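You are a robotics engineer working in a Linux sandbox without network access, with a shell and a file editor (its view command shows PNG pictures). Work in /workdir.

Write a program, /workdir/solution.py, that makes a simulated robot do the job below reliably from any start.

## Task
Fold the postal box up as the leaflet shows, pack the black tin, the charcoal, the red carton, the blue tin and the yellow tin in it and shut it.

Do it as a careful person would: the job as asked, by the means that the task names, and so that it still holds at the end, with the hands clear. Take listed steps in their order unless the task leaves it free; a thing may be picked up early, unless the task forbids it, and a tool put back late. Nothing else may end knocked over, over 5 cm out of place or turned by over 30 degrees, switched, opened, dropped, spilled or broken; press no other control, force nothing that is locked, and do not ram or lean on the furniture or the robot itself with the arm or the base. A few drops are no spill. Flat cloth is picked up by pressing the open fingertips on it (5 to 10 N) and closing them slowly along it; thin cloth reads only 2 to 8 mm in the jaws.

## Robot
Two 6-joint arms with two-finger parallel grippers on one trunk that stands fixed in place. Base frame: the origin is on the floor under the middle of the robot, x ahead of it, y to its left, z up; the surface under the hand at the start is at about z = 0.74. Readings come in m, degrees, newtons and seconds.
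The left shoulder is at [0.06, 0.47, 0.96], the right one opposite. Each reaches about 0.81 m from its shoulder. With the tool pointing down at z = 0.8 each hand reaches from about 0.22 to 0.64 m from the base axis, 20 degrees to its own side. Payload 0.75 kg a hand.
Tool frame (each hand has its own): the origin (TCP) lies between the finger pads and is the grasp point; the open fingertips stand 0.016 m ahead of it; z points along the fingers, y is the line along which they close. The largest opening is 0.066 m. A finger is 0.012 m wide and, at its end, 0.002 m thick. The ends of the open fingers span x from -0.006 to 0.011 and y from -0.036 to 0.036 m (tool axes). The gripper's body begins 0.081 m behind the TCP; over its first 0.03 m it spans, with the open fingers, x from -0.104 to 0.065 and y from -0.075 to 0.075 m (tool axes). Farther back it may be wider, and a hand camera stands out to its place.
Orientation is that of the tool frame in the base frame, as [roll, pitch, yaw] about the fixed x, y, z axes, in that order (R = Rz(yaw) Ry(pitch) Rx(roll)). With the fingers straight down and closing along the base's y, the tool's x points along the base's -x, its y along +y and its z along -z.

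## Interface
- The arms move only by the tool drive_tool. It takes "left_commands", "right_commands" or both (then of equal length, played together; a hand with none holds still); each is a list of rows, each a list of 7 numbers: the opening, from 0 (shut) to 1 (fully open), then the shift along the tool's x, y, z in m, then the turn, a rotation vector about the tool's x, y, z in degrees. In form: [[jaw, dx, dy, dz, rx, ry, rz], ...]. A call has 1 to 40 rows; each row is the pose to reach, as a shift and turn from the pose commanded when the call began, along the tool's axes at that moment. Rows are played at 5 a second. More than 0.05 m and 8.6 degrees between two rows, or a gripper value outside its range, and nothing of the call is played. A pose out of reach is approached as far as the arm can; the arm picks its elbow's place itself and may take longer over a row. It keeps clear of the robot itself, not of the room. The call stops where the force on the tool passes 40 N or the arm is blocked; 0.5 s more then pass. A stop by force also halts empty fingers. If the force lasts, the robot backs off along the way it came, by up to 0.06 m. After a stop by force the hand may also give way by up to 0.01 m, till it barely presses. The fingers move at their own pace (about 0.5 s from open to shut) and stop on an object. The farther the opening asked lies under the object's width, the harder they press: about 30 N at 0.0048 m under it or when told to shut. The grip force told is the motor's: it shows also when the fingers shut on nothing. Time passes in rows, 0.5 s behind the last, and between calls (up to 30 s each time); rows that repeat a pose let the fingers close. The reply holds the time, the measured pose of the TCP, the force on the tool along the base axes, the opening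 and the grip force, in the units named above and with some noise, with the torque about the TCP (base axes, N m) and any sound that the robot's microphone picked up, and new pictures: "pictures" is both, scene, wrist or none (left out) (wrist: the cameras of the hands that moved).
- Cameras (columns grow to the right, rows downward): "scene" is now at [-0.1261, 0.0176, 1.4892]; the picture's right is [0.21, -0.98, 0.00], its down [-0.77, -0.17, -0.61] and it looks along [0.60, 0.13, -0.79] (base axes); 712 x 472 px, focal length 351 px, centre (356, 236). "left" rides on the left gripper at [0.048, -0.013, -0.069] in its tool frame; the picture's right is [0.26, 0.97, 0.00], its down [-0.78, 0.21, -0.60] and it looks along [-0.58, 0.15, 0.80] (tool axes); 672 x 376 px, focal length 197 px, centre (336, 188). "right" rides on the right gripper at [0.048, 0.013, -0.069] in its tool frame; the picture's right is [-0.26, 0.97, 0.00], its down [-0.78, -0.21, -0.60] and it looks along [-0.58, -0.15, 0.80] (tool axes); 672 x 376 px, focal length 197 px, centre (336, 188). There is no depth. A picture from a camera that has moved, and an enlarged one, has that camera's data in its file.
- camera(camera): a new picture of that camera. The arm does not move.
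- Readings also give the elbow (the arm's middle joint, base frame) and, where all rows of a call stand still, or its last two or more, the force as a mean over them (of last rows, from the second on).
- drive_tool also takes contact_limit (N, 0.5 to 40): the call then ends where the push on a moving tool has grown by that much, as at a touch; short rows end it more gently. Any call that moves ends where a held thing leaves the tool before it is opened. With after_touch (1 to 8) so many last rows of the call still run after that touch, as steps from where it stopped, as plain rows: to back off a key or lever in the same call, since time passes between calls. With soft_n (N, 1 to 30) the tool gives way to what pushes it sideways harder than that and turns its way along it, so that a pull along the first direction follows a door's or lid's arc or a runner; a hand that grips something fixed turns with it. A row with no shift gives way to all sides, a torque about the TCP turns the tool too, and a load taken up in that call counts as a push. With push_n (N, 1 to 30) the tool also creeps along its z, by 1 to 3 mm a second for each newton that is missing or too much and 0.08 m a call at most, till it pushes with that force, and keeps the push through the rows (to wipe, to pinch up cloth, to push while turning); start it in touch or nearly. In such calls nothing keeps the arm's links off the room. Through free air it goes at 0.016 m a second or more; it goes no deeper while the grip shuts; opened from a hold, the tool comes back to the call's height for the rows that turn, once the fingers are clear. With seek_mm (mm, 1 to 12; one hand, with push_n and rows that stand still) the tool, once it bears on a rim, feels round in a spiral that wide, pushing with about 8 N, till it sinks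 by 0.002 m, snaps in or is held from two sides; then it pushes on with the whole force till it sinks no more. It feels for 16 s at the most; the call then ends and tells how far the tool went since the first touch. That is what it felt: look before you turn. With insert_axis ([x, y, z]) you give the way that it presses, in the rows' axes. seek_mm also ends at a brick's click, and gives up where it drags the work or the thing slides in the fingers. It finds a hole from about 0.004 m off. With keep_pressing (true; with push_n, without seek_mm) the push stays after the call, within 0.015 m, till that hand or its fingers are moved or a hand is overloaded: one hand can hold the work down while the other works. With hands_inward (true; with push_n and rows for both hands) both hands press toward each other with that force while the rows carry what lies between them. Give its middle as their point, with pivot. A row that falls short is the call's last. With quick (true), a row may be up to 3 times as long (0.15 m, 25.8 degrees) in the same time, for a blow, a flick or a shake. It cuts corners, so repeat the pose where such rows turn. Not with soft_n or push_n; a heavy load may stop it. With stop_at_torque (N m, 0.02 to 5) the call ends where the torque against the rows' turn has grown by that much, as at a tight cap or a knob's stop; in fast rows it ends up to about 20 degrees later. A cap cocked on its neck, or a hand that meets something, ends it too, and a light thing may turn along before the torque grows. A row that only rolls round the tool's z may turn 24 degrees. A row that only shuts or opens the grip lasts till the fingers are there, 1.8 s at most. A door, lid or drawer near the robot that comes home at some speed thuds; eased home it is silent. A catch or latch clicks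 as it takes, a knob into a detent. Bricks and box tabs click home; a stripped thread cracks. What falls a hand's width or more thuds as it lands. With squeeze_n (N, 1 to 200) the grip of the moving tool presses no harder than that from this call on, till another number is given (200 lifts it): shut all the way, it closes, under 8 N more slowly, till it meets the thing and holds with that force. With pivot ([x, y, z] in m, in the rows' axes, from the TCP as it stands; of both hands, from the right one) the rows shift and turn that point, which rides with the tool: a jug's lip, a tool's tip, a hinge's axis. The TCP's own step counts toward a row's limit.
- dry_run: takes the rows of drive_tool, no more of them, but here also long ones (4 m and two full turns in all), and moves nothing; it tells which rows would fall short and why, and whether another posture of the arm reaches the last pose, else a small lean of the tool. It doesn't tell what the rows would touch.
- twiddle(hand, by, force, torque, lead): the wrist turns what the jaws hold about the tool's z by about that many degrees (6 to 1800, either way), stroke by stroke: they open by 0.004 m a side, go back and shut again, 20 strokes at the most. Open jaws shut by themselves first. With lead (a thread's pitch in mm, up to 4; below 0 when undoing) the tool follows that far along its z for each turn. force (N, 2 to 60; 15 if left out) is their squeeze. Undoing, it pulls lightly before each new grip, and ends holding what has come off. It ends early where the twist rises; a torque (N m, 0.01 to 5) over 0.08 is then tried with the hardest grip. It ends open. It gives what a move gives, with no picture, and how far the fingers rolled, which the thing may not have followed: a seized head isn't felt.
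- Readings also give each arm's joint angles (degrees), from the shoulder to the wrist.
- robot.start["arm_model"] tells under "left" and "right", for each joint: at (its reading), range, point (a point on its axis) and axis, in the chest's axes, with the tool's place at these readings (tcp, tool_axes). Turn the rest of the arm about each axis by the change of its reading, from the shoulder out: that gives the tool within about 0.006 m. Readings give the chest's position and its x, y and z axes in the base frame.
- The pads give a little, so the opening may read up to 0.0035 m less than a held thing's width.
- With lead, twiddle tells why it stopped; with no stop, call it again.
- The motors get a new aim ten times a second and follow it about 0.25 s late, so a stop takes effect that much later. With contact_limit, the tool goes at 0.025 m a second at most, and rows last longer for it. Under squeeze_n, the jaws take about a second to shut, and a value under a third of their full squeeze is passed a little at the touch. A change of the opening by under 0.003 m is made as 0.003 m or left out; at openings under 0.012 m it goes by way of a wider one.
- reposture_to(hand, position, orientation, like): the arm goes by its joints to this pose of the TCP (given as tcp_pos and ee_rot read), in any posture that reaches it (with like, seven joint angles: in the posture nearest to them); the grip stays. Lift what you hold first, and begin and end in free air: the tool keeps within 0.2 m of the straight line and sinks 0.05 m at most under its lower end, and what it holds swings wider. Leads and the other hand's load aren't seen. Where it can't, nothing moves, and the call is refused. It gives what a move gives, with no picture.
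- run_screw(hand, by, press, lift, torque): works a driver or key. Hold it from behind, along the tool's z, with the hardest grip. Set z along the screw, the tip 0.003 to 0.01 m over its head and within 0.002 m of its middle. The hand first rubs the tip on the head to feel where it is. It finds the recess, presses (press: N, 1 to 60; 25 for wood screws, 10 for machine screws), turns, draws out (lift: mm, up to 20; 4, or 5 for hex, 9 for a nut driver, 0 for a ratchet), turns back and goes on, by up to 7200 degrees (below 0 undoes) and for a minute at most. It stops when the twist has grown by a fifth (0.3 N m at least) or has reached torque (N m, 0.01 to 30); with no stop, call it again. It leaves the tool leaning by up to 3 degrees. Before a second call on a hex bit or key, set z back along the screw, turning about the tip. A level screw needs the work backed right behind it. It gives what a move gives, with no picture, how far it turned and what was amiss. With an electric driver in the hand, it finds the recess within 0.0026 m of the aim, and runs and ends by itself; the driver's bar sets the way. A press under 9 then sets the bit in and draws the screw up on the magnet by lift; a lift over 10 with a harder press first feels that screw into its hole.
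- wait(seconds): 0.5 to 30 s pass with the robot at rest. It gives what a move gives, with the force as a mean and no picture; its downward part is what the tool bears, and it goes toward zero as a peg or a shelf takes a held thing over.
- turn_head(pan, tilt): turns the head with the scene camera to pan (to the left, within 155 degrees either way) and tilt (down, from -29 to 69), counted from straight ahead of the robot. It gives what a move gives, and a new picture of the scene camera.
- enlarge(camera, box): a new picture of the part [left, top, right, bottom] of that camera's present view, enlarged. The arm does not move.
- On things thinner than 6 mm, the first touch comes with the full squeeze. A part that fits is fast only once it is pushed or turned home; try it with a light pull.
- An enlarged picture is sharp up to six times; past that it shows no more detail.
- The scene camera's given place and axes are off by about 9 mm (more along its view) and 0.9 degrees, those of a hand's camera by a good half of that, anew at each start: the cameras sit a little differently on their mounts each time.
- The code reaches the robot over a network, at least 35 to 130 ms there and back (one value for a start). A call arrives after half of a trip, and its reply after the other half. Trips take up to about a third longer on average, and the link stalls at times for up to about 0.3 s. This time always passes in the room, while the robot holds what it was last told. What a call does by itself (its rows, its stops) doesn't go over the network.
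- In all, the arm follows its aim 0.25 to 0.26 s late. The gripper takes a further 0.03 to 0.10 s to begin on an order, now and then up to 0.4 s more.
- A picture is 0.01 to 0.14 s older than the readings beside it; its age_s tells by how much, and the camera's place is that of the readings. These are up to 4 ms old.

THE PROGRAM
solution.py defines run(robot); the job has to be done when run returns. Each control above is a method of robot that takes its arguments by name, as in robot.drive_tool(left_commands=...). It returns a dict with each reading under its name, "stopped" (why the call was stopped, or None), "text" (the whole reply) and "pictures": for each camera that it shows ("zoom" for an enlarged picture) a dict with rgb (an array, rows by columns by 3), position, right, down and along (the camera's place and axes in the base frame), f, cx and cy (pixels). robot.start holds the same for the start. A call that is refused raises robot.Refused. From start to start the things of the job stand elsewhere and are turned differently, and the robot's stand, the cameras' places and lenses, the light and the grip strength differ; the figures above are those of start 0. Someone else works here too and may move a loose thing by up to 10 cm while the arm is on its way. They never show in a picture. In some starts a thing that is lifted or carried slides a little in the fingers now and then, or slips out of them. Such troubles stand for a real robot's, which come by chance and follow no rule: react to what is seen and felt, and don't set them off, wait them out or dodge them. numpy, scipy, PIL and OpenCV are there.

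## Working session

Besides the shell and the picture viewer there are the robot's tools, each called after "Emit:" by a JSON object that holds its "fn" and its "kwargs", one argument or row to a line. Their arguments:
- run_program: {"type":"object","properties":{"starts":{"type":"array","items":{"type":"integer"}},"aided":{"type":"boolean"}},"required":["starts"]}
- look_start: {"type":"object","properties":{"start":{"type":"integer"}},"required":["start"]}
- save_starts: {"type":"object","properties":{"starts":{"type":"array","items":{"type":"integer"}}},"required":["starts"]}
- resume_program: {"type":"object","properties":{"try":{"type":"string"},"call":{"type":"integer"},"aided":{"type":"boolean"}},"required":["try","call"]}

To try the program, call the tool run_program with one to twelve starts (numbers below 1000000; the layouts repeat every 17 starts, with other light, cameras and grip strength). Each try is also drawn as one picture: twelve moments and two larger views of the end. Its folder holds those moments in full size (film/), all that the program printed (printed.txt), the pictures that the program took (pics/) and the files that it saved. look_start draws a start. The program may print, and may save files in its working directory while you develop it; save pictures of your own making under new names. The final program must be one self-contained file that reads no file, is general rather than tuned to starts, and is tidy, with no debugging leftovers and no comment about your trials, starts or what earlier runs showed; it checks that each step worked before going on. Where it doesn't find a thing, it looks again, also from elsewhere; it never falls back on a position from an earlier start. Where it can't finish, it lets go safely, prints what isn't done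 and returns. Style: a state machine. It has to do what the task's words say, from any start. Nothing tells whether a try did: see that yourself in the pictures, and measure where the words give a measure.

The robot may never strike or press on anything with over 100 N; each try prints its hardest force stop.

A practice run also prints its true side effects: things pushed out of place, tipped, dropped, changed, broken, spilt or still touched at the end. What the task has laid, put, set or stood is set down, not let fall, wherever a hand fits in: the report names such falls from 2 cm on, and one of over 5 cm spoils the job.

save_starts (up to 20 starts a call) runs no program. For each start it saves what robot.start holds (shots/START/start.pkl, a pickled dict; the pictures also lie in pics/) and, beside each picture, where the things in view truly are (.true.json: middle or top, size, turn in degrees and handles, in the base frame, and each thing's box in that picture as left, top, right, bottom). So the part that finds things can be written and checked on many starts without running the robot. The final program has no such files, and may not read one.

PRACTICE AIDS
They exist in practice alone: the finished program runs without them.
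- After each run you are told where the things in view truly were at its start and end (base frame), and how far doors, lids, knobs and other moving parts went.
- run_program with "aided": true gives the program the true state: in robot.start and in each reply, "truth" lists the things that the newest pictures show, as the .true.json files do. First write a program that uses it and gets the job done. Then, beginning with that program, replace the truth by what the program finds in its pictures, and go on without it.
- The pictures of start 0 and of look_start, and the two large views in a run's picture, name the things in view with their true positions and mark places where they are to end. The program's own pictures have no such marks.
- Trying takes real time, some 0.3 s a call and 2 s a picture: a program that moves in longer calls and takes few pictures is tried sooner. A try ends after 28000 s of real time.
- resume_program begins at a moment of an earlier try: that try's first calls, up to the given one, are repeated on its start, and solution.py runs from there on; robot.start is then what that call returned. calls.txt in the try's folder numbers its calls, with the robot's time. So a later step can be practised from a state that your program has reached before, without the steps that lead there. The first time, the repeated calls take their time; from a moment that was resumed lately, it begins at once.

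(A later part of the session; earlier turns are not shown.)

Emit:
{"fn": "run_program", "kwargs": {
  "starts": [111,110,107,113,102,105]
}}

```text
start 111: the program ran to its end; ended at 1064 s after 583 calls; force stops 0; side effects: none; picture: runs/091_start111/film.png
truly, at the start (base frame, m): postal box middle [0.359, -0.235, 0.741], turned 161.0 degrees; black tin middle [0.529, 0.053, 0.758], turned -78.0 degrees; postal box inside top [0.358, -0.236, 0.743], turned 161.0 degrees; charcoal middle [0.454, 0.047, 0.758], turned -86.0 degrees; red carton middle [0.389, 0.041, 0.757], turned -92.0 degrees; blue tin middle [0.322, 0.072, 0.758], turned -85.0 degrees; yellow tin middle [0.298, -0.001, 0.758], turned -85.0 degrees; postal box left side middle [0.473, -0.274, 0.741], turned to 0.0 degrees (shut 90.0, open 0.0); postal box front wall middle [0.393, -0.135, 0.741], turned to -0.0 degrees (shut 90.0, open 0.0); postal box back wall middle [0.324, -0.335, 0.741], turned to -0.0 degrees (shut 90.0, open 0.0); postal box wall top middle [0.402, -0.109, 0.741], turned to -0.0 degrees (shut 90.0, open 0.0); postal box left front ear middle [0.508, -0.173, 0.741], turned to -0.0 degrees (shut 90.0, open 0.0); postal box left back ear middle [0.438, -0.373, 0.741], turned to 0.0 degrees (shut 90.0, open 0.0); order board middle [0.409, 0.043, 0.744], turned -85.0 degrees; postal box right side middle [0.244, -0.195, 0.741], turned to 0.0 degrees (shut 90.0, open 0.0); postal box inner wall middle [0.411, -0.083, 0.741], turned to -0.0 degrees (shut 90.0, open 0.0)
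truly, at the end (base frame, m): postal box middle [0.365, -0.123, 0.741], turned -175.0 degrees; black tin middle [0.365, -0.153, 0.753], turned -85.0 degrees; postal box inside top [0.365, -0.125, 0.743], turned -175.0 degrees; charcoal middle [0.424, -0.143, 0.753], turned -85.0 degrees; red carton middle [0.313, -0.154, 0.752], turned -85.0 degrees; blue tin middle [0.368, -0.081, 0.753], turned -79.0 degrees; yellow tin middle [0.314, -0.083, 0.753], turned -82.0 degrees; wing nut middle [0.285, 0.442, 0.749], turned -90.0 degrees; wing nut middle [0.285, 0.508, 0.749], turned -90.0 degrees; ledge peg middle [0.284, 0.39, 0.747], turned -90.0 degrees; ledge peg middle [0.284, 0.56, 0.747], turned -90.0 degrees; weighted easel sole middle [0.435, 0.475, 0.754], turned -90.0 degrees; folded yellow painting shirt middle [0.41, -0.725, 0.771], turned -89.0 degrees; picture clamp middle [0.288, 0.633, 0.749], turned -90.0 degrees; folded yellow painting shirt middle [0.42, -0.721, 0.75], turned -91.0 degrees; easel foot middle [0.45, 0.32, 0.766], turned -90.0 degrees
truly, parts that move: postal box left side turns from 90 (shut) to 0 (open) degrees: 0 at the start, -0.2 to 149.7 on the way, 89.9 at the end; postal box front wall turns from 90 (shut) to 0 (open) degrees: -0 at the start, -1.8 to 90.5 on the way, 89.4 at the end; postal box back wall turns from 90 (shut) to 0 (open) degrees: -0 at the start, -0.8 to 90.5 on the way, 87.5 at the end; postal box wall top turns from 90 (shut) to 0 (open) degrees: -0 at the start, -0.3 to 97.6 on the way, 93.5 at the end; postal box left front ear turns from 90 (shut) to 0 (open) degrees: -0 at the start, -33.4 to 144.8 on the way, 89.6 at the end; postal box left back ear turns from 90 (shut) to 0 (open) degrees: 0 at the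 start, -34.8 to 154.6 on the way, 89.4 at the end; postal box right side turns from 90 (shut) to 0 (open) degrees: 0 at the start, -1.1 to 147.9 on the way, 89.7 at the end; postal box inner wall turns from 90 (shut) to 0 (open) degrees: -0 at the start, -0 to 109.3 on the way, 85.6 at the end
setback: it slipped from the fingers

start 110: the program ran to its end; ended at 1052 s after 568 calls; force stops 0; side effects: none; picture: runs/091_start110/film.png
truly, at the start (base frame, m): postal box middle [0.499, -0.282, 0.741], turned -158.0 degrees; black tin middle [0.599, 0.057, 0.758], turned -83.0 degrees; postal box inside top [0.5, -0.283, 0.743], turned -158.0 degrees; charcoal middle [0.524, 0.058, 0.758], turned -91.0 degrees; red carton middle [0.459, 0.058, 0.757], turned -97.0 degrees; blue tin middle [0.394, 0.094, 0.758], turned -90.0 degrees; yellow tin middle [0.364, 0.024, 0.758], turned -90.0 degrees; mast knob middle [0.357, 0.715, 0.748], turned -90.0 degrees; picture clamp middle [0.388, 0.633, 0.749], turned -90.0 degrees; postal box right front ear middle [0.347, -0.227, 0.741], turned to -0.0 degrees (shut 90.0, open 0.0); ledge peg middle [0.383, 0.56, 0.747], turned -90.0 degrees; postal box inner wall middle [0.439, -0.133, 0.741], turned to 0.0 degrees (shut 90.0, open 0.0); postal box wall top middle [0.449, -0.158, 0.741], turned to -0.0 degrees (shut 90.0, open 0.0); wing nut middle [0.385, 0.508, 0.749], turned -90.0 degrees; postal box front wall middle [0.459, -0.184, 0.741], turned to -0.0 degrees (shut 90.0, open 0.0); easel foot middle [0.55, 0.63, 0.766], turned -90.0 degrees
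truly, at the end (base frame, m): postal box middle [0.392, -0.098, 0.741], turned -179.0 degrees; black tin middle [0.39, -0.127, 0.753], turned -90.0 degrees; postal box inside top [0.392, -0.099, 0.743], turned -179.0 degrees; charcoal middle [0.447, -0.123, 0.753], turned -89.0 degrees; red carton middle [0.333, -0.126, 0.752], turned -90.0 degrees; blue tin middle [0.4, -0.057, 0.753], turned -89.0 degrees; yellow tin middle [0.344, -0.06, 0.753], turned -90.0 degrees; wing nut middle [0.385, 0.442, 0.749], turned -90.0 degrees; wing nut middle [0.385, 0.508, 0.749], turned -90.0 degrees; ledge peg middle [0.383, 0.39, 0.747], turned -90.0 degrees; ledge peg middle [0.383, 0.56, 0.747], turned -90.0 degrees; picture clamp middle [0.388, 0.633, 0.749], turned -90.0 degrees; top rail middle [0.4, 0.25, 0.746], turned -90.0 degrees; weighted easel sole middle [0.535, 0.475, 0.754], turned -90.0 degrees; folded yellow painting shirt middle [0.51, -0.724, 0.771], turned -89.0 degrees; mast knob middle [0.357, 0.715, 0.748], turned -90.0 degrees
truly, parts that move: postal box right front ear turns from 90 (shut) to 0 (open) degrees: -0 at the start, -39.5 to 146.4 on the way, 89.6 at the end; postal box inner wall turns from 90 (shut) to 0 (open) degrees: 0 at the start, 0 to 109.7 on the way, 85 at the end; postal box wall top turns from 90 (shut) to 0 (open) degrees: -0 at the start, -0.1 to 97.3 on the way, 94.2 at the end; postal box front wall turns from 90 (shut) to 0 (open) degrees: -0 at the start, -2 to 90.5 on the way, 89.4 at the end; postal box right lid wing turns from 90 (shut) to 0 (open) degrees: 0 at the start, -0.4 to 149.4 on the way, 88.3 at the end; postal box right back ear turns from 90 (shut) to 0 (open) degrees: 0 at the start, -40.5 to 155 on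 the way, 89.4 at the end; postal box back wall turns from 90 (shut) to 0 (open) degrees: -0 at the start, -1 to 90.5 on the way, 87.5 at the end; postal box lid turns from 90 (shut) to 0 (open) degrees: 0 at the start, -0.4 to 94.2 on the way, 94.1 at the end

start 107: the program ran to its end; ended at 1028 s after 562 calls; force stops 0; side effects: none; picture: runs/091_start107/film.png
truly, at the start (base frame, m): postal box middle [0.385, -0.185, 0.741], turned 172.0 degrees; black tin middle [0.53, 0.088, 0.758], turned -81.0 degrees; postal box inside top [0.385, -0.186, 0.743], turned 172.0 degrees; charcoal middle [0.455, 0.085, 0.758], turned -88.0 degrees; red carton middle [0.39, 0.083, 0.757], turned -95.0 degrees; blue tin middle [0.324, 0.116, 0.758], turned -88.0 degrees; yellow tin middle [0.296, 0.045, 0.758], turned -88.0 degrees; order board middle [0.41, 0.083, 0.744], turned -88.0 degrees; postal box right side middle [0.265, -0.169, 0.741], turned to 0.0 degrees (shut 90.0, open 0.0); postal box right front ear middle [0.28, -0.062, 0.741], turned to -0.0 degrees (shut 90.0, open 0.0); postal box front wall middle [0.399, -0.08, 0.741], turned to -0.0 degrees (shut 90.0, open 0.0); postal box wall top middle [0.403, -0.053, 0.741], turned to -0.0 degrees (shut 90.0, open 0.0); picture ledge middle [0.455, 0.222, 0.748], turned 0.0 degrees; postal box inner wall middle [0.406, -0.026, 0.741], turned to -0.0 degrees (shut 90.0, open 0.0); top rail middle [0.3, 0.3, 0.746], turned -90.0 degrees; postal box right back ear middle [0.252, -0.273, 0.741], turned to 0.0 degrees (shut 90.0, open 0.0)
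truly, at the end (base frame, m): postal box middle [0.358, -0.073, 0.741], turned -175.0 degrees; black tin middle [0.36, -0.104, 0.753], turned -85.0 degrees; postal box inside top [0.358, -0.075, 0.743], turned -175.0 degrees; charcoal middle [0.418, -0.087, 0.753], turned -85.0 degrees; red carton middle [0.308, -0.103, 0.752], turned -86.0 degrees; blue tin middle [0.364, -0.03, 0.753], turned -82.0 degrees; yellow tin middle [0.307, -0.034, 0.753], turned -83.0 degrees; ledge peg middle [0.284, 0.44, 0.747], turned -90.0 degrees; wing nut middle [0.285, 0.492, 0.749], turned -90.0 degrees; wing nut middle [0.285, 0.558, 0.749], turned -90.0 degrees; folded yellow painting shirt middle [0.41, -0.675, 0.771], turned -89.0 degrees; weighted easel sole middle [0.435, 0.525, 0.754], turned -90.0 degrees; folded yellow painting shirt middle [0.42, -0.671, 0.75], turned -91.0 degrees; ledge peg middle [0.284, 0.61, 0.747], turned -90.0 degrees; top rail middle [0.3, 0.3, 0.746], turned -90.0 degrees; easel foot middle [0.45, 0.37, 0.766], turned -90.0 degrees
truly, parts that move: postal box right side turns from 90 (shut) to 0 (open) degrees: 0 at the start, -1.1 to 149 on the way, 89.8 at the end; postal box right front ear turns from 90 (shut) to 0 (open) degrees: -0 at the start, -30.4 to 147.3 on the way, 89.6 at the end; postal box front wall turns from 90 (shut) to 0 (open) degrees: -0 at the start, -2.5 to 90.5 on the way, 89.4 at the end; postal box wall top turns from 90 (shut) to 0 (open) degrees: -0 at the start, -0.3 to 97 on the way, 94.3 at the end; postal box inner wall turns from 90 (shut) to 0 (open) degrees: -0 at the start, -0 to 109.6 on the way, 84.9 at the end; postal box right back ear turns from 90 (shut) to 0 (open) degrees: 0 at the start, -32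 to 154.1 on the way, 89.7 at the end; postal box lid flap turns from 90 (shut) to 0 (open) degrees: 0 at the start, -18.9 to 118.6 on the way, 86.9 at the end; postal box lid turns from 90 (shut) to 0 (open) degrees: 0 at the start, -0.4 to 93.1 on the way, 92.6 at the end
setback: it slipped from the fingers

start 113: the program ran to its end; ended at 1043 s after 547 calls; force stops 0; side effects: none; picture: runs/091_start113/film.png
truly, at the start (base frame, m): postal box middle [0.351, -0.198, 0.741], turned 154.0 degrees; black tin middle [0.517, 0.104, 0.758], turned -81.0 degrees; postal box inside top [0.351, -0.2, 0.743], turned 154.0 degrees; charcoal middle [0.442, 0.102, 0.758], turned -88.0 degrees; red carton middle [0.377, 0.099, 0.757], turned -95.0 degrees; blue tin middle [0.311, 0.133, 0.758], turned -88.0 degrees; yellow tin middle [0.283, 0.062, 0.758], turned -88.0 degrees; postal box front wall middle [0.398, -0.103, 0.741], turned to -0.0 degrees (shut 90.0, open 0.0); order board middle [0.397, 0.1, 0.744], turned -88.0 degrees; postal box left side middle [0.46, -0.251, 0.741], turned to 0.0 degrees (shut 90.0, open 0.0); postal box wall top middle [0.41, -0.079, 0.741], turned to -0.0 degrees (shut 90.0, open 0.0); postal box left front ear middle [0.507, -0.155, 0.741], turned to -0.0 degrees (shut 90.0, open 0.0); postal box back wall middle [0.305, -0.293, 0.741], turned to -0.0 degrees (shut 90.0, open 0.0); postal box inner wall middle [0.422, -0.055, 0.741], turned to -0.0 degrees (shut 90.0, open 0.0); postal box right side middle [0.243, -0.145, 0.741], turned to 0.0 degrees (shut 90.0, open 0.0); postal box right front ear middle [0.291, -0.049, 0.741], turned to -0.0 degrees (shut 90.0, open 0.0)
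truly, at the end (base frame, m): postal box middle [0.349, -0.054, 0.741], turned -179.0 degrees; black tin middle [0.348, -0.084, 0.753], turned -89.0 degrees; postal box inside top [0.349, -0.056, 0.743], turned -179.0 degrees; charcoal middle [0.405, -0.078, 0.753], turned -89.0 degrees; red carton middle [0.297, -0.084, 0.752], turned -89.0 degrees; blue tin middle [0.356, -0.015, 0.753], turned -88.0 degrees; yellow tin middle [0.301, -0.015, 0.753], turned -88.0 degrees; wing nut middle [0.285, 0.492, 0.749], turned -90.0 degrees; ledge peg middle [0.284, 0.44, 0.747], turned -90.0 degrees; wing nut middle [0.285, 0.558, 0.749], turned -90.0 degrees; folded yellow painting shirt middle [0.41, -0.675, 0.771], turned -89.0 degrees; ledge peg middle [0.284, 0.61, 0.747], turned -90.0 degrees; folded yellow painting shirt middle [0.42, -0.671, 0.75], turned -91.0 degrees; weighted easel sole middle [0.435, 0.525, 0.754], turned -90.0 degrees; top rail middle [0.3, 0.3, 0.746], turned -90.0 degrees; easel foot middle [0.45, 0.37, 0.766], turned -90.0 degrees
truly, parts that move: postal box front wall turns from 90 (shut) to 0 (open) degrees: -0 at the start, -1.9 to 90.5 on the way, 89.4 at the end; postal box left side turns from 90 (shut) to 0 (open) degrees: 0 at the start, -0.1 to 148.5 on the way, 90.6 at the end; postal box wall top turns from 90 (shut) to 0 (open) degrees: -0 at the start, -0.3 to 96.9 on the way, 93.3 at the end; postal box left front ear turns from 90 (shut) to 0 (open) degrees: -0 at the start, -28.6 to 144.3 on the way, 89.6 at the end; postal box back wall turns from 90 (shut) to 0 (open) degrees: -0 at the start, -1 to 90.5 on the way, 87.4 at the end; postal box inner wall turns from 90 (shut) to 0 (open) degrees: -0 at the start, -0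 to 112.7 on the way, 85.9 at the end; postal box right side turns from 90 (shut) to 0 (open) degrees: 0 at the start, -0.7 to 151.6 on the way, 90.5 at the end; postal box right front ear turns from 90 (shut) to 0 (open) degrees: -0 at the start, -40.6 to 146.3 on the way, 89.6 at the end

start 102: the program ran to its end; ended at 1022 s after 553 calls; force stops 0; side effects: none; picture: runs/091_start102/film.png
truly, at the start (base frame, m): postal box middle [0.397, -0.121, 0.741], turned 153.0 degrees; black tin middle [0.518, 0.159, 0.758], turned -79.0 degrees; postal box inside top [0.397, -0.123, 0.743], turned 153.0 degrees; charcoal middle [0.443, 0.153, 0.758], turned -87.0 degrees; red carton middle [0.378, 0.149, 0.757], turned -93.0 degrees; blue tin middle [0.311, 0.18, 0.758], turned -86.0 degrees; yellow tin middle [0.286, 0.108, 0.758], turned -86.0 degrees; picture ledge middle [0.455, 0.272, 0.748], turned 0.0 degrees; order board middle [0.398, 0.15, 0.744], turned -86.0 degrees; easel upright middle [0.455, 0.363, 0.749], turned -90.0 degrees; postal box right side middle [0.289, -0.068, 0.741], turned to 0.0 degrees (shut 90.0, open 0.0); top rail middle [0.3, 0.35, 0.746], turned -90.0 degrees; easel foot middle [0.45, 0.42, 0.766], turned -90.0 degrees; postal box right back ear middle [0.243, -0.162, 0.741], turned to 0.0 degrees (shut 90.0, open 0.0); postal box right front ear middle [0.338, 0.028, 0.741], turned to -0.0 degrees (shut 90.0, open 0.0); postal box back wall middle [0.35, -0.216, 0.741], turned to -0.0 degrees (shut 90.0, open 0.0)
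truly, at the end (base frame, m): postal box middle [0.36, -0.043, 0.741], turned -174.0 degrees; black tin middle [0.36, -0.071, 0.753], turned -84.0 degrees; postal box inside top [0.36, -0.044, 0.743], turned -174.0 degrees; charcoal middle [0.417, -0.063, 0.753], turned -84.0 degrees; red carton middle [0.308, -0.076, 0.752], turned -84.0 degrees; blue tin middle [0.363, 0.0, 0.753], turned -80.0 degrees; yellow tin middle [0.306, -0.005, 0.753], turned -81.0 degrees; ledge peg middle [0.283, 0.49, 0.747], turned -90.0 degrees; folded yellow painting shirt middle [0.41, -0.625, 0.771], turned -89.0 degrees; wing nut middle [0.285, 0.542, 0.749], turned -90.0 degrees; top rail middle [0.3, 0.35, 0.746], turned -90.0 degrees; folded yellow painting shirt middle [0.42, -0.62, 0.75], turned -91.0 degrees; wing nut middle [0.285, 0.608, 0.749], turned -90.0 degrees; easel foot middle [0.45, 0.42, 0.766], turned -90.0 degrees; weighted easel sole middle [0.435, 0.575, 0.754], turned -90.0 degrees; easel upright middle [0.455, 0.363, 0.749], turned -90.0 degrees
truly, parts that move: postal box right side turns from 90 (shut) to 0 (open) degrees: 0 at the start, -0.2 to 150.1 on the way, 89.7 at the end; postal box right back ear turns from 90 (shut) to 0 (open) degrees: 0 at the start, -36.1 to 154.1 on the way, 89.9 at the end; postal box right front ear turns from 90 (shut) to 0 (open) degrees: -0 at the start, -34.8 to 147.5 on the way, 89.6 at the end; postal box back wall turns from 90 (shut) to 0 (open) degrees: -0 at the start, -0.9 to 90.5 on the way, 87.4 at the end; postal box lid flap turns from 90 (shut) to 0 (open) degrees: 0 at the start, -18.4 to 117.3 on the way, 86.5 at the end; postal box left lid wing turns from 90 (shut) to 0 (open) degrees: 0 at the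 start, 0 to 150.3 on the way, 88.8 at the end; postal box front wall turns from 90 (shut) to 0 (open) degrees: -0 at the start, -1 to 90.5 on the way, 89.4 at the end; postal box wall top turns from 90 (shut) to 0 (open) degrees: -0 at the start, -0.3 to 97.3 on the way, 93.5 at the end

start 105: the program ran to its end; ended at 1130 s after 746 calls; force stops 0; side effects: none; picture: runs/091_start105/film.png
truly, at the start (base frame, m): postal box middle [0.441, -0.194, 0.742], turned -150.0 degrees; black tin middle [0.546, 0.134, 0.758], turned -84.0 degrees; postal box inside top [0.442, -0.195, 0.743], turned -150.0 degrees; charcoal middle [0.471, 0.135, 0.758], turned -91.0 degrees; red carton middle [0.406, 0.135, 0.757], turned -98.0 degrees; blue tin middle [0.342, 0.172, 0.758], turned -91.0 degrees; yellow tin middle [0.311, 0.102, 0.758], turned -91.0 degrees; order board middle [0.426, 0.135, 0.744], turned -91.0 degrees; picture ledge middle [0.505, 0.272, 0.748], turned 0.0 degrees; top rail middle [0.35, 0.35, 0.746], turned -90.0 degrees; easel upright middle [0.506, 0.363, 0.749], turned -90.0 degrees; postal box right front ear middle [0.283, -0.162, 0.742], turned to -0.0 degrees (shut 90.0, open 0.0); postal box inner wall middle [0.36, -0.056, 0.742], turned to 0.0 degrees (shut 90.0, open 0.0); postal box left front ear middle [0.49, -0.04, 0.742], turned to -0.0 degrees (shut 90.0, open 0.0); postal box wall top middle [0.373, -0.079, 0.742], turned to 0.0 degrees (shut 90.0, open 0.0); easel foot middle [0.5, 0.42, 0.766], turned -90.0 degrees
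truly, at the end (base frame, m): postal box middle [0.349, -0.04, 0.741], turned -174.0 degrees; black tin middle [0.351, -0.071, 0.753], turned -84.0 degrees; postal box inside top [0.349, -0.042, 0.743], turned -174.0 degrees; charcoal middle [0.471, 0.135, 0.758], turned -91.0 degrees; red carton middle [0.297, -0.072, 0.752], turned 96.0 degrees; blue tin middle [0.354, -0.001, 0.753], turned -85.0 degrees; yellow tin middle [0.297, -0.008, 0.753], turned -85.0 degrees; ledge peg middle [0.334, 0.49, 0.747], turned -90.0 degrees; wing nut middle [0.335, 0.542, 0.749], turned -90.0 degrees; top rail middle [0.35, 0.35, 0.746], turned -90.0 degrees; wing nut middle [0.335, 0.608, 0.749], turned -90.0 degrees; folded yellow painting shirt middle [0.46, -0.625, 0.771], turned -89.0 degrees; folded yellow painting shirt middle [0.47, -0.621, 0.75], turned -91.0 degrees; ledge peg middle [0.334, 0.66, 0.747], turned -90.0 degrees; easel foot middle [0.5, 0.42, 0.766], turned -90.0 degrees; weighted easel sole middle [0.485, 0.575, 0.754], turned -90.0 degrees
truly, parts that move: postal box right front ear turns from 90 (shut) to 0 (open) degrees: -0 at the start, -33.1 to 147.3 on the way, 89.6 at the end; postal box inner wall turns from 90 (shut) to 0 (open) degrees: 0 at the start, 0 to 111.3 on the way, 86.8 at the end; postal box left front ear turns from 90 (shut) to 0 (open) degrees: -0 at the start, -41.4 to 146 on the way, 89.6 at the end; postal box wall top turns from 90 (shut) to 0 (open) degrees: 0 at the start, -0.3 to 97.8 on the way, 92.3 at the end; postal box right lid wing turns from 90 (shut) to 0 (open) degrees: 0 at the start, -0.4 to 150.2 on the way, 88.8 at the end; postal box left back ear turns from 90 (shut) to 0 (open) degrees: 0 at the start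, -42.2 to 151.9 on the way, 89.5 at the end; postal box back wall turns from 90 (shut) to 0 (open) degrees: 0 at the start, -1.3 to 34.2 on the way, 34.2 at the end; postal box left lid wing turns from 90 (shut) to 0 (open) degrees: 0 at the start, -0.4 to 153.6 on the way, 90.8 at the end
setback: it slipped from the fingers
setback: the charcoal is not where it was
setback: the charcoal is not where it was
setback: the charcoal is not where it was
setback: the charcoal is not where it was
setback: the charcoal is not where it was
setback: the charcoal is not where it was
setback: the charcoal is not where it was
setback: a good offers no grip
setback: a good offers no grip
setback: a good offers no grip
setback: a good offers no grip
setback: a good offers no grip
setback: a good offers no grip
setback: a good offers no grip
setback: a good offers no grip
setback: a good offers no grip
setback: a good offers no grip
setback: a good offers no grip
setback: a good offers no grip
setback: a good offers no grip
setback: a good offers no grip
setback: a good offers no grip
setback: a good offers no grip
setback: a good offers no grip
setback: a good offers no grip
setback: a good offers no grip
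setback: a good offers no grip
setback: a good offers no grip
setback: a good offers no grip
setback: a good offers no grip
setback: a good offers no grip
setback: a good offers no grip
setback: a good offers no grip
setback: a good offers no grip
setback: a good offers no grip
setback: a good offers no grip
setback: a good offers no grip
setback: a good offers no grip
setback: a good offers no grip
setback: a good offers no grip
not done: packing the charcoal, shutting the lid
```

View /workdir/runs/091_start105/film.png

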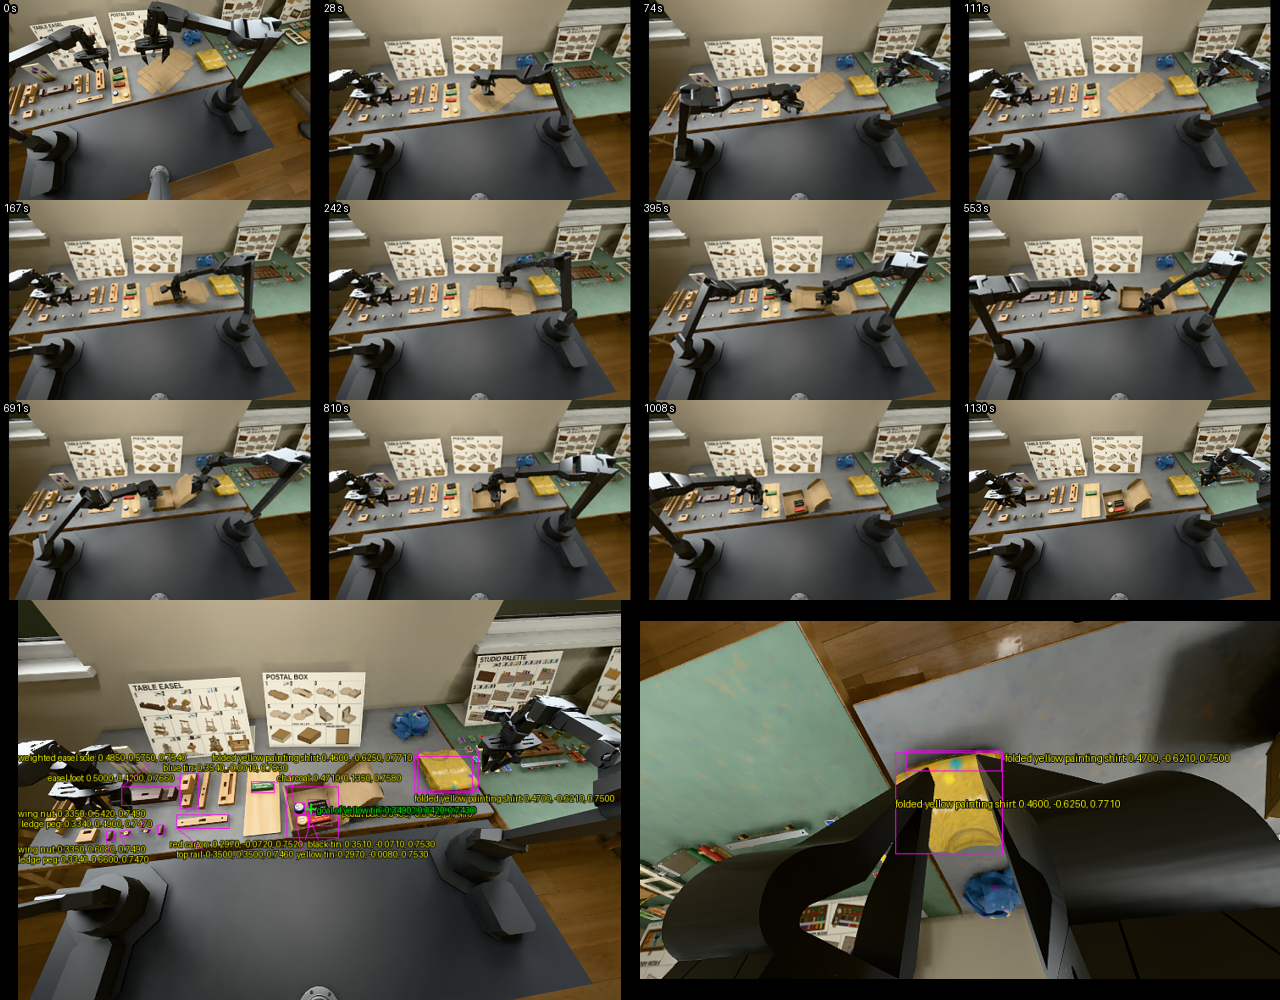

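```bash
cd /workdir && cat src/z_run.py; ls runs/091_start105 runs/091_start105/pics | head -150
```

```text
# ------------------------------------------------------------------- the job

# A step of the job: `place` is where the box best stands for it, and `plan` fits it to a place of the box, or fails.
# A fold also has `act` to carry the plan out, the `outcomes` that it may leave, and the creases that are `loose` in it.
Step = namedtuple('Step', 'name place plan act outcomes loose', defaults=[None, [{}], {}])
SWEPT = {'front': 51, 'top': 51, 'inner': 7}
TUCKED = {'front': 90, 'top': 90, 'inner': 90}
TRIES = 5


def side_name(s):
    return 'near' if s == NEAR else 'far'


def side_step(box, s):
    """Each of a side's steps wants a place that will do for the ones after it, while there is a hold to move it by."""
    side, ear, name = ('side', s), ('ear', s, BACK), f'{side_name(s)} side'
    place = Place(0.445, -0.175, 184) if s == NEAR else Place(0.375, -0.185, 165)

    def wrench(rig, box):
        plan_side(s, rig, box.but({side: 28}))
        plan_side(s, rig, box.but({side: 55}))
        return plan_wrench(s, rig, box)

    def lift(rig, box):
        if box['side', -s] > 70:
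            wrench(rig, box.but({ear: 28}))
        return plan_lift(s, rig, box)

    if box[side] > 42:
        return Step(f'fold the {name} up', place, partial(plan_side, s), fold_side,
                    [{side: 89, ear: -8, ('ear', s, FRONT): -15}], {side: (30, 110), ear: (-30, 60)})
    if box[side] > 18:
        return Step(f'raise the {name}', place, partial(plan_side, s), fold_side,
                    [{side: 55}], {side: (18, 80), ear: (-5, 60)})
    if box[ear] > 15:
        return Step(f'bend the {name}', place, wrench, wrench_side, [{side: 29}], {side: (0, 40), ear: (0, 60)})
    return Step(f'lift the back ear of the {name}', place, lift, lift_ear, [{ear: 28}], {ear: (0, 60)})


def ear_step(s, t):
    return Step(f'fold in the {side_name(s)} {"back" if t == BACK else "front"} ear', Place(0.372, -0.195, 180),
                partial(plan_ear, s, t), fold_ear, [{('ear', s, t): 0.585 * EAR_TWIST[t]}], {('ear', s, t): (-30, 110)})


def wing_step(s):
    place = Place(0.395, -0.125, 180) if s == NEAR else Place(0.38, -0.12, 162)
    return Step(f'fold in the {side_name(s)} wing', place, partial(plan_wing, s), twist,
                [{('wing', s): 91}], {'back': (20, 90), ('wing', s): (0, 110)})


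SWEEP_STEP = Step('fold the front wall up', Place(0.39, -0.16, 180), plan_sweep, sweep_front,
                  [SWEPT], {'front': (0, 75), 'top': (0, 75)})
TUCK_STEP = Step('fold the inner wall down', Place(0.39, -0.105, 178), plan_tuck, tuck_front,
                 [TUCKED, dict.fromkeys(TUCKED, 55)])
SEAT_STEP = Step('press the tabs home', Place(0.39, -0.12, 180), plan_seat, seat_front)
RAISE_STEP = Step('fold the back wall up', Place(0.395, -0.125, 180), plan_raise, raise_lid,
                  [{'back': 44, 'lid': 10}], {'back': (0, 90), 'lid': (0, 40)})
FLAP_STEP = Step('fold the flap in', Place(0.39, -0.12, 172), plan_flap, twist,
                 [{'flap': 65}], {'back': (20, 90), 'flap': (0, 110)})
RESEAT_STEP = SEAT_STEP._replace(name='press the tabs home again, as holding the wall loosens them')
SHUT_STEP = Step('shut the lid', Place(0.385, -0.1, 182), plan_shut, shut_lid,
                 [{'back': 89, 'lid': 91, 'flap': 87}], {'back': (35, 92), 'lid': (0, 96)})
PACKING_PLACE = Place(0.355, -0.04, 186, margin=0.002, overhang=0.024)


class Job:
    """The state machine. Each state is a method that returns the next one; a Setback leads to `recover`."""

    def __init__(self, robot):
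        self.rig = Rig(robot)
        self.sight = Sight(self.rig)
        self.tries, self.seatings, self.folded = Counter(), 0, False
        self.step, self.plan, self.guesses, self.loose = None, None, [], {}
        self.packed = {}
        self.after_setback = 'find_box'

    def run(self, state='find_box'):
        while state:
            try:
                state = getattr(self, state)()
            except (Setback, ValueError, cv2.error) as setback:
                print(f'setback: {setback}')
                state = 'recover' if self.attempt('recover', 8 * TRIES) else 'give_up'

    def attempt(self, what, most=TRIES):
        """Count a try; false once there have been too many."""
        self.tries[what] += 1
        return self.tries[what] <= most

    def park(self):
        self.rig.right.park()
        self.rig.left.park()

    def next_fold(self):
        """The leaflet's first step that the box still lacks before it can be packed."""
        box, clicked = self.rig.box, self.rig.clicks > 0
        flat = [s for s in (NEAR, FAR) if box['side', s] < 70]
        if flat:
            begun = [s for s in flat if box['side', s] > 18 or box['ear', s, BACK] > 15]
            ready = [s for s in flat if self.plan_for(side_step(box, s))]
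            return side_step(box, (begun or ready or flat)[0])
        if box['front'] < 30:
            for s, t in itertools.product((NEAR, FAR), (BACK, FRONT)):
                if box['ear', s, t] < 65:
                    return ear_step(s, t)
            return SWEEP_STEP
        if box['inner'] < 80 or not clicked and self.tries[TUCK_STEP.name] <= self.seatings:
            return TUCK_STEP
        if not clicked or not self.seatings:
            return SEAT_STEP
        if box['back'] < 28:
            return RAISE_STEP
        for s in (NEAR, FAR):
            if box['wing', s] < 75:
                return wing_step(s)
        if box['flap'] < 45:
            return FLAP_STEP
        return None if self.tries[RESEAT_STEP.name] else RESEAT_STEP

    def plan_for(self, step):
        """The step's plan for the box where it stands, if there is one."""
        with suppress(Setback):
            if overhang(self.rig, self.rig.box) < step.place.overhang + 0.008:
                return step.plan(self.rig, self.rig.box)
        return None

    def doubt(self, what, in_doubt):
        """Stop for what the hand's camera shows. If it shows the same a third time running, touch has to decide."""
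        self.tries[what] *= in_doubt
        if in_doubt and self.attempt(what, 2):
            raise Setback(what)

    def is_packed(self, good):
        """Whether a good has been set down in the box and still lies there."""
        box = self.rig.box
        return (good.name in self.packed and clear_of_walls(box, good)
                and np.linalg.norm(box.local(good.centre) - self.packed[good.name]) < 0.014)

    # The states.

    def find_box(self):
        if not self.attempt('find the box'):
            return 'give_up'
        self.park()
        self.sight.find_blank()
        self.sight.map_table()
        return 'measure_arms'

    def measure_arms(self):
        self.sight.calibrate(self.rig.right, 14)
        self.sight.calibrate(self.rig.left, 12)
        self.sight.map_table()
        self.after_setback, self.guesses = 'look_round', [self.rig.box]
        return 'decide'

    def look(self):
        """See what the last step has done to the box."""
        self.park()
        self.guesses, self.loose = [self.sight.survey(self.guesses, self.loose)], {}
        return 'decide'

    def look_round(self):
        """After a setback, a good may be what was in the way."""
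        self.look()
        if not self.folded:
            with suppress(Setback):
                self.sight.find_goods()
        return 'decide'

    def decide(self):
        if self.step is SHUT_STEP:
            return None if self.rig.box['back'] + self.rig.box['lid'] > 172 else 'fold'
        self.step = self.next_fold()
        self.folded = self.step is None
        return 'find_goods' if self.folded else 'fold'

    def fold(self):
        step, box = self.step, self.rig.box
        plan = self.plan_for(step)
        if plan is None:
            return 'move_box'
        if not self.attempt(step.name):
            return 'give_up'
        self.guesses, self.loose = [box, *map(box.but, step.outcomes)], step.loose
        step.act(self.rig, *plan)
        self.guesses = self.guesses[1:] + self.guesses[:1]
        self.seatings += step is SEAT_STEP
        return 'look'

    def move_box(self):
        if not self.attempt(('move', self.step.name), 4):
            return 'give_up'
        rig = self.rig
        goal, move, *how = choose_place(rig, self.step.place, self.step.plan)
        self.guesses = [goal, rig.box]
        move(rig, goal, *how)
        rig.goods = {name: carried(good, rig.box, goal) for name, good in rig.goods.items()}
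        return 'look'

    def find_goods(self):
        self.sight.find_goods()
        return 'choose_good'

    def choose_good(self):
        """Go on with the first good that isn't packed. One that fell into the box and offers no grip stays there."""
        goods = self.rig.goods.values()
        for good in goods:
            name = f'pack the {good.name}'
            if self.is_packed(good) or not self.attempt(name, 3 * TRIES):
                continue
            if pairs := ways_to_pack(self.rig, good):
                self.step = Step(name, PACKING_PLACE, partial(plan_good, pairs))
                self.plan = self.plan_for(self.step)
                return 'move_box' if self.attempt('bring the box to the goods', 1) or not self.plan else 'reach'
        if not all(map(self.rig.box.holds, goods)):
            raise Setback('a good offers no grip')
        self.step = SHUT_STEP
        return 'fold'

    def reach(self):
        take = self.plan[0]
        reach_for(self.rig.left, take)
        seen = self.sight.at_hand(take.good)
        self.doubt(f'the {take.good.name} is not where it was', seen is None)
        if seen and (np.abs(take.good.local(seen.centre)[:2]) > (0.001 + 0.3 * take.gap, 0.006)).any():
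            self.rig.goods[seen.name] = seen
            return 'choose_good'
        return 'pack'

    def pack(self):
        arm, (take, put) = self.rig.left, self.plan
        name = take.good.name
        self.packed.pop(name, None)
        grip_good(arm, take)
        before = self.sight.hand_view(arm)
        carry_good(arm, take, put)
        same = sameness(before, self.sight.hand_view(arm), take.good)
        print('     at hand same', round(same, 2), take[2:], put.lean)  # dev
        self.doubt(f'the {name} has slid in the fingers', same < 0.4)
        set_down(arm, put)
        self.rig.goods[name], self.packed[name] = put.good, self.rig.box.local(put.good.centre)
        return 'look'

    def recover(self):
        self.rig.back_out()
        return self.after_setback

    def give_up(self):
        self.rig.back_out()
        for arm in (self.rig.right, self.rig.left):
            with suppress(Setback):
                arm.park()
        undone = [] if self.folded else ['folding the box up']
        undone += [f'packing the {name}' for name in GOODS if name not in self.packed]
        print(f'not done: {", ".join([*undone, "shutting the lid"])}')


def run(robot):
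    Job(robot).run()
runs/091_start105:
calls.txt
film
film.png
pics
printed.txt
solution.py

runs/091_start105/pics:
000_left.json
000_left.png
000_right.json
000_right.png
000_scene.json
000_scene.png
003_scene.json
003_scene.png
004_zoom.json
004_zoom.png
005_zoom.json
005_zoom.png
006_scene.json
006_scene.png
007_zoom.json
007_zoom.png
008_right.json
008_right.png
011_right.json
011_right.png
015_right.json
015_right.png
018_right.json
018_right.png
022_right.json
022_right.png
025_right.json
025_right.png
029_right.json
029_right.png
032_right.json
032_right.png
036_right.json
036_right.png
039_right.json
039_right.png
043_right.json
043_right.png
046_right.json
046_right.png
049_right.json
049_right.png
053_right.json
053_right.png
056_right.json
056_right.png
059_zoom.json
059_zoom.png
060_zoom.json
060_zoom.png
061_left.json
061_left.png
065_left.json
065_left.png
068_left.json
068_left.png
071_left.json
071_left.png
075_left.json
075_left.png
078_left.json
078_left.png
082_left.json
082_left.png
085_left.json
085_left.png
089_left.json
089_left.png
092_left.json
092_left.png
096_left.json
096_left.png
099_left.json
099_left.png
103_left.json
103_left.png
105_zoom.json
105_zoom.png
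106_scene.json
106_scene.png
107_zoom.json
107_zoom.png
124_zoom.json
124_zoom.png
134_zoom.json
134_zoom.png
146_zoom.json
146_zoom.png
159_zoom.json
159_zoom.png
180_zoom.json
180_zoom.png
190_zoom.json
190_zoom.png
205_zoom.json
205_zoom.png
216_zoom.json
216_zoom.png
231_zoom.json
231_zoom.png
252_zoom.json
252_zoom.png
273_zoom.json
273_zoom.png
294_zoom.json
294_zoom.png
314_zoom.json
314_zoom.png
334_zoom.json
334_zoom.png
352_zoom.json
352_zoom.png
361_zoom.json
361_zoom.png
384_zoom.json
384_zoom.png
389_zoom.json
389_zoom.png
406_zoom.json
406_zoom.png
427_zoom.json
427_zoom.png
448_zoom.json
448_zoom.png
469_zoom.json
469_zoom.png
474_zoom.json
474_zoom.png
475_zoom.json
475_zoom.png
488_zoom.json
488_zoom.png
489_zoom.json
489_zoom.png
492_left.json
492_left.png
496_left.json
496_left.png
502_zoom.json
502_zoom.png
503_zoom.json
```

```bash
cd /workdir && cat src/j_pack.py
```

```text
# ------------------------------------------------------------------- packing
# The left hand grips each good across its width and sets it down in its place, where the wings and the flap pass it.

CARRY_LEVEL = TABLE + 0.066
RELEASE = 0.006
WALLS = [name for name in PANELS if name != 'floor']
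SLOT_SHIFTS = [(x, y) for x in (0, -0.002, 0.002, -0.004, 0.004, -0.007, 0.007) for y in (0, -0.004)]
SPARE_SLOTS = [(x, y, CARD) for x in np.arange(-0.06, 0.061, 0.012) for y in np.arange(-0.04, 0.033, 0.012)]
LEANS = 0, -6, -12, -17, 8
ROUND_GRIPS = (0, 0), (8, 0), (14, 0), (19, 0)
LONG_GRIPS = (0, 0), (10, 0), (20, 0), (26, 0.006), (30, 0.01), (30, 0.018), (35, 0.01), (25, 0.024), (35, 0.02)

# How the hand stands at a good: pitched along it, off its middle, leaning across it, and open wider by the gap.
Grip = namedtuple('Grip', 'good flip pitch offset lean gap')


@cache
def hand_wires(opening):
    """Points close together on the edges of the fingers and of the hand, in the tool's frame."""
    h = np.arange(0, 0.09, 0.003)
    fingers = [TIP + np.column_stack([a * (0.006 + 0.3 * h), b * (opening / 2 + thick), -h])
               for a in (-1, 1) for b in (-1, 1) for thick in (0.09 * h, np.minimum(0.002 + 0.47 * h, 0.037))]
    return np.vstack(fingers + [np.linspace(p, (0, 0, -0.085), 24) for p in HAND_BODY[:len(HAND_CORNERS) + 2]])


def grip_ways(grip):
    """The open fingers over a good and round it. A good held off its middle may swing down, so it goes higher."""
    good = grip.good
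    opening = min(OPEN, good.width + grip.gap)
    height = 0.003 + 0.006 * sin(grip.pitch) + 0.4 * opening * abs(sin(grip.lean))
    low = tip_way(good(0, -grip.offset, height), tool_axes(good.x, grip.lean, grip.pitch), opening)
    low = low._replace(picking=True)
    return [shifted(low, (max(0.02, CARRY_LEVEL - good['z']) + 1.4 * grip.offset) * Z), low]


def hand_fits(grip, goods, box=None):
    """Whether there is room for the hand in this grip between these goods and the box's walls."""
    low = grip_ways(grip)[1]
    points = low.p + hand_wires(low.opening) @ (low.R @ grip.flip).T
    return (all(good.distance(points).min() > 0.0015 for good in goods)
            and (box is None or box.distance(points, WALLS).min() > 0.0015))


def clear_of_walls(box, good):
    """Whether a good lies in the box so that the wings and the flap can pass it."""
    x, y, _ = box.local(good.pieces()[0]).T
    return np.abs(x).max() < 0.086 and -0.068 < y.min() and y.max() < 0.078


def carried(good, box, goal):
    """A good as it lies once the box, with what is in it, has been moved to the goal."""
    if not box.holds(good):
        return good
    return good.at(goal(*box.local(good.centre))).but({'yaw': good['yaw'] + goal['yaw'] - box['yaw']})


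def grips_that_fit(arm, good, goods, box):
    yaws = (180, 200, 160, 220, 135, 250, 110) if good.round else 90 + (good['yaw'] - 90) % 180 + np.array([0, 180])
    for lean, (pitch, offset), flip in itertools.product(LEANS, ROUND_GRIPS if good.round else LONG_GRIPS, FLIPS):
        grips = (Grip(good.but({'yaw': yaw}), flip, pitch, offset, lean, gap)
                 for gap in (0.02, 0.012, 0.006) if gap * abs(lean) < 0.21 for yaw in yaws)
        yield from itertools.islice((grip for grip in grips if arm.strain(grip_ways(grip)[::-1], flip) <= 0
                                     and hand_fits(grip, goods, box)), 1)


def ways_to_take(rig, good, others):
    """The grips that pick a good up. At need the box has to move off, or the fingers wedge other goods aside."""
    walls = rig.box if rig.box.holds(good) else None
    tops = [other.at(other.centre - 0.014 * Z) for other in others]
    for goods, box in (others, rig.box), (others, walls), (tops, walls):
        if takes := list(grips_that_fit(rig.left, good, goods, box)):
            return takes
    return []


def spots_for(box, good, inside, points):
    """The good set down at those of these points of the box where it has room, each with what speaks against it."""
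    for point, heading in itertools.product(points, (0, 15, 30, -15, -30) if good.round else (0,)):
        spot = good.at(box(*point)).but({'yaw': box['yaw'] + heading})
        rim = spot.place(spot.name, spot.rim()[0] + 0.005 * Z)
        if clear_of_walls(box, spot) and all(other.distance(rim).min() > 0.002 for other in inside):
            yield np.abs(np.subtract(point[:2], good.kind.slot)).sum() / 0.003 + abs(heading) / 15, spot


def ways_to_pack(rig, good):
    """Pairs of grips that take a good and set it down, the plainest first.

    If its own place in the box is blocked, it goes elsewhere on the floor or on top of another good.
    """
    box, others = rig.box, [other for other in rig.goods.values() if other is not good]
    inside, takes, pairs = [other for other in others if box.holds(other)], ways_to_take(rig, good, others), []
    own = [(*np.add(good.kind.slot, shift), CARD) for shift in SLOT_SHIFTS]
    tops = [box.local(other(0, 0, other.height)) for other in inside if other['z'] < TABLE + 2 * CARD]
    for points in own, SPARE_SLOTS + tops:
        changes = sorted(((cost + abs(lean) / 10, spot, lean) for cost, spot in spots_for(box, good, inside, points)
                          for lean in (0, -3, -5, 3)), key=itemgetter(0))
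        for take in takes:
            awkward = take.offset / 0.003 + take.pitch / 15 + abs(take.lean) / 6 + (0.02 - take.gap) / 0.005
            puts = ((awkward + cost, take, take._replace(good=spot, lean=take.lean + lean, gap=RELEASE))
                    for cost, spot, lean in changes)
            pairs += itertools.islice((pair for pair in puts if hand_fits(pair[2], inside, box)), 4)
        if pairs:
            break
    return [pair[1:] for pair in sorted(pairs, key=itemgetter(0))]


def plan_good(pairs, rig, box):
    for pair in pairs:
        take, put = (grip._replace(good=carried(grip.good, rig.box, box)) for grip in pair)
        (above, low), (over, down) = grip_ways(take), grip_ways(put)
        if (all(rig.left.strain(ways, take.flip) <= 0 for ways in ([down], [low], [above, *between(above, over, 6)]))
                and hand_fits(take, [], box)):
            return take, put
    raise Setback('a place in the box is out of reach')


def reach_for(arm, take):
    above = grip_ways(take)[0]
    higher = shifted(above, 0.025 * Z)
    arm.jump(higher if arm.strain([higher], take.flip) <= 0 else above, flip=take.flip)
    arm.move(arm.way._replace(opening=above.opening), above, above, above, step=0.02)


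def grip_good(arm, take):
    good, low = take.good, grip_ways(take)[1]
    arm.lower(shifted(low, (good.height - 0.011) * Z))
    arm.lower(low)
    arm.grip(0, 5)
    show(arm, 'gripped')
    if not 0.014 < arm.opening < good.width + 0.008:
        raise Setback(f'the fingers missed the {good.name}')


def carry_good(arm, take, put):
    above, over = (grip_ways(grip)[0]._replace(opening=0) for grip in (take, put))
    with holding(arm):
        arm.move(above, over, over, over, step=0.02, carrying=True)
    show(arm, 'over')


def set_down(arm, put):
    held = arm.opening
    over, down = (way._replace(opening=0) for way in grip_ways(put))
    with holding(arm):
        for height in (0.034, 0.011):
            arm.lower(shifted(down, height * Z), carrying=True)
        arm.move(*[shifted(down, -0.002 * Z)] * 2, step=0.004, carrying=True)
    show(arm, 'set')
    arm.move(down)
    arm.grip(held + RELEASE + 0.002)
    arm.shift(0.02 * Z, step=0.007)
    arm.move(over._replace(opening=arm.way.opening))


@contextmanager
def holding(arm):
    """Watch over a carried thing. Once it has slipped out, the hand's way back is straight up."""
    held = arm.opening
    try:
        yield
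    finally:
        if arm.opening < held - 0.004:
            rise = max(0, CARRY_LEVEL + 0.03 - arm.tip()[2])
            arm.rig.trail = [{arm: [shifted(arm.here, rise * Z), arm.here]}]
            raise Setback('it slipped from the fingers')
```

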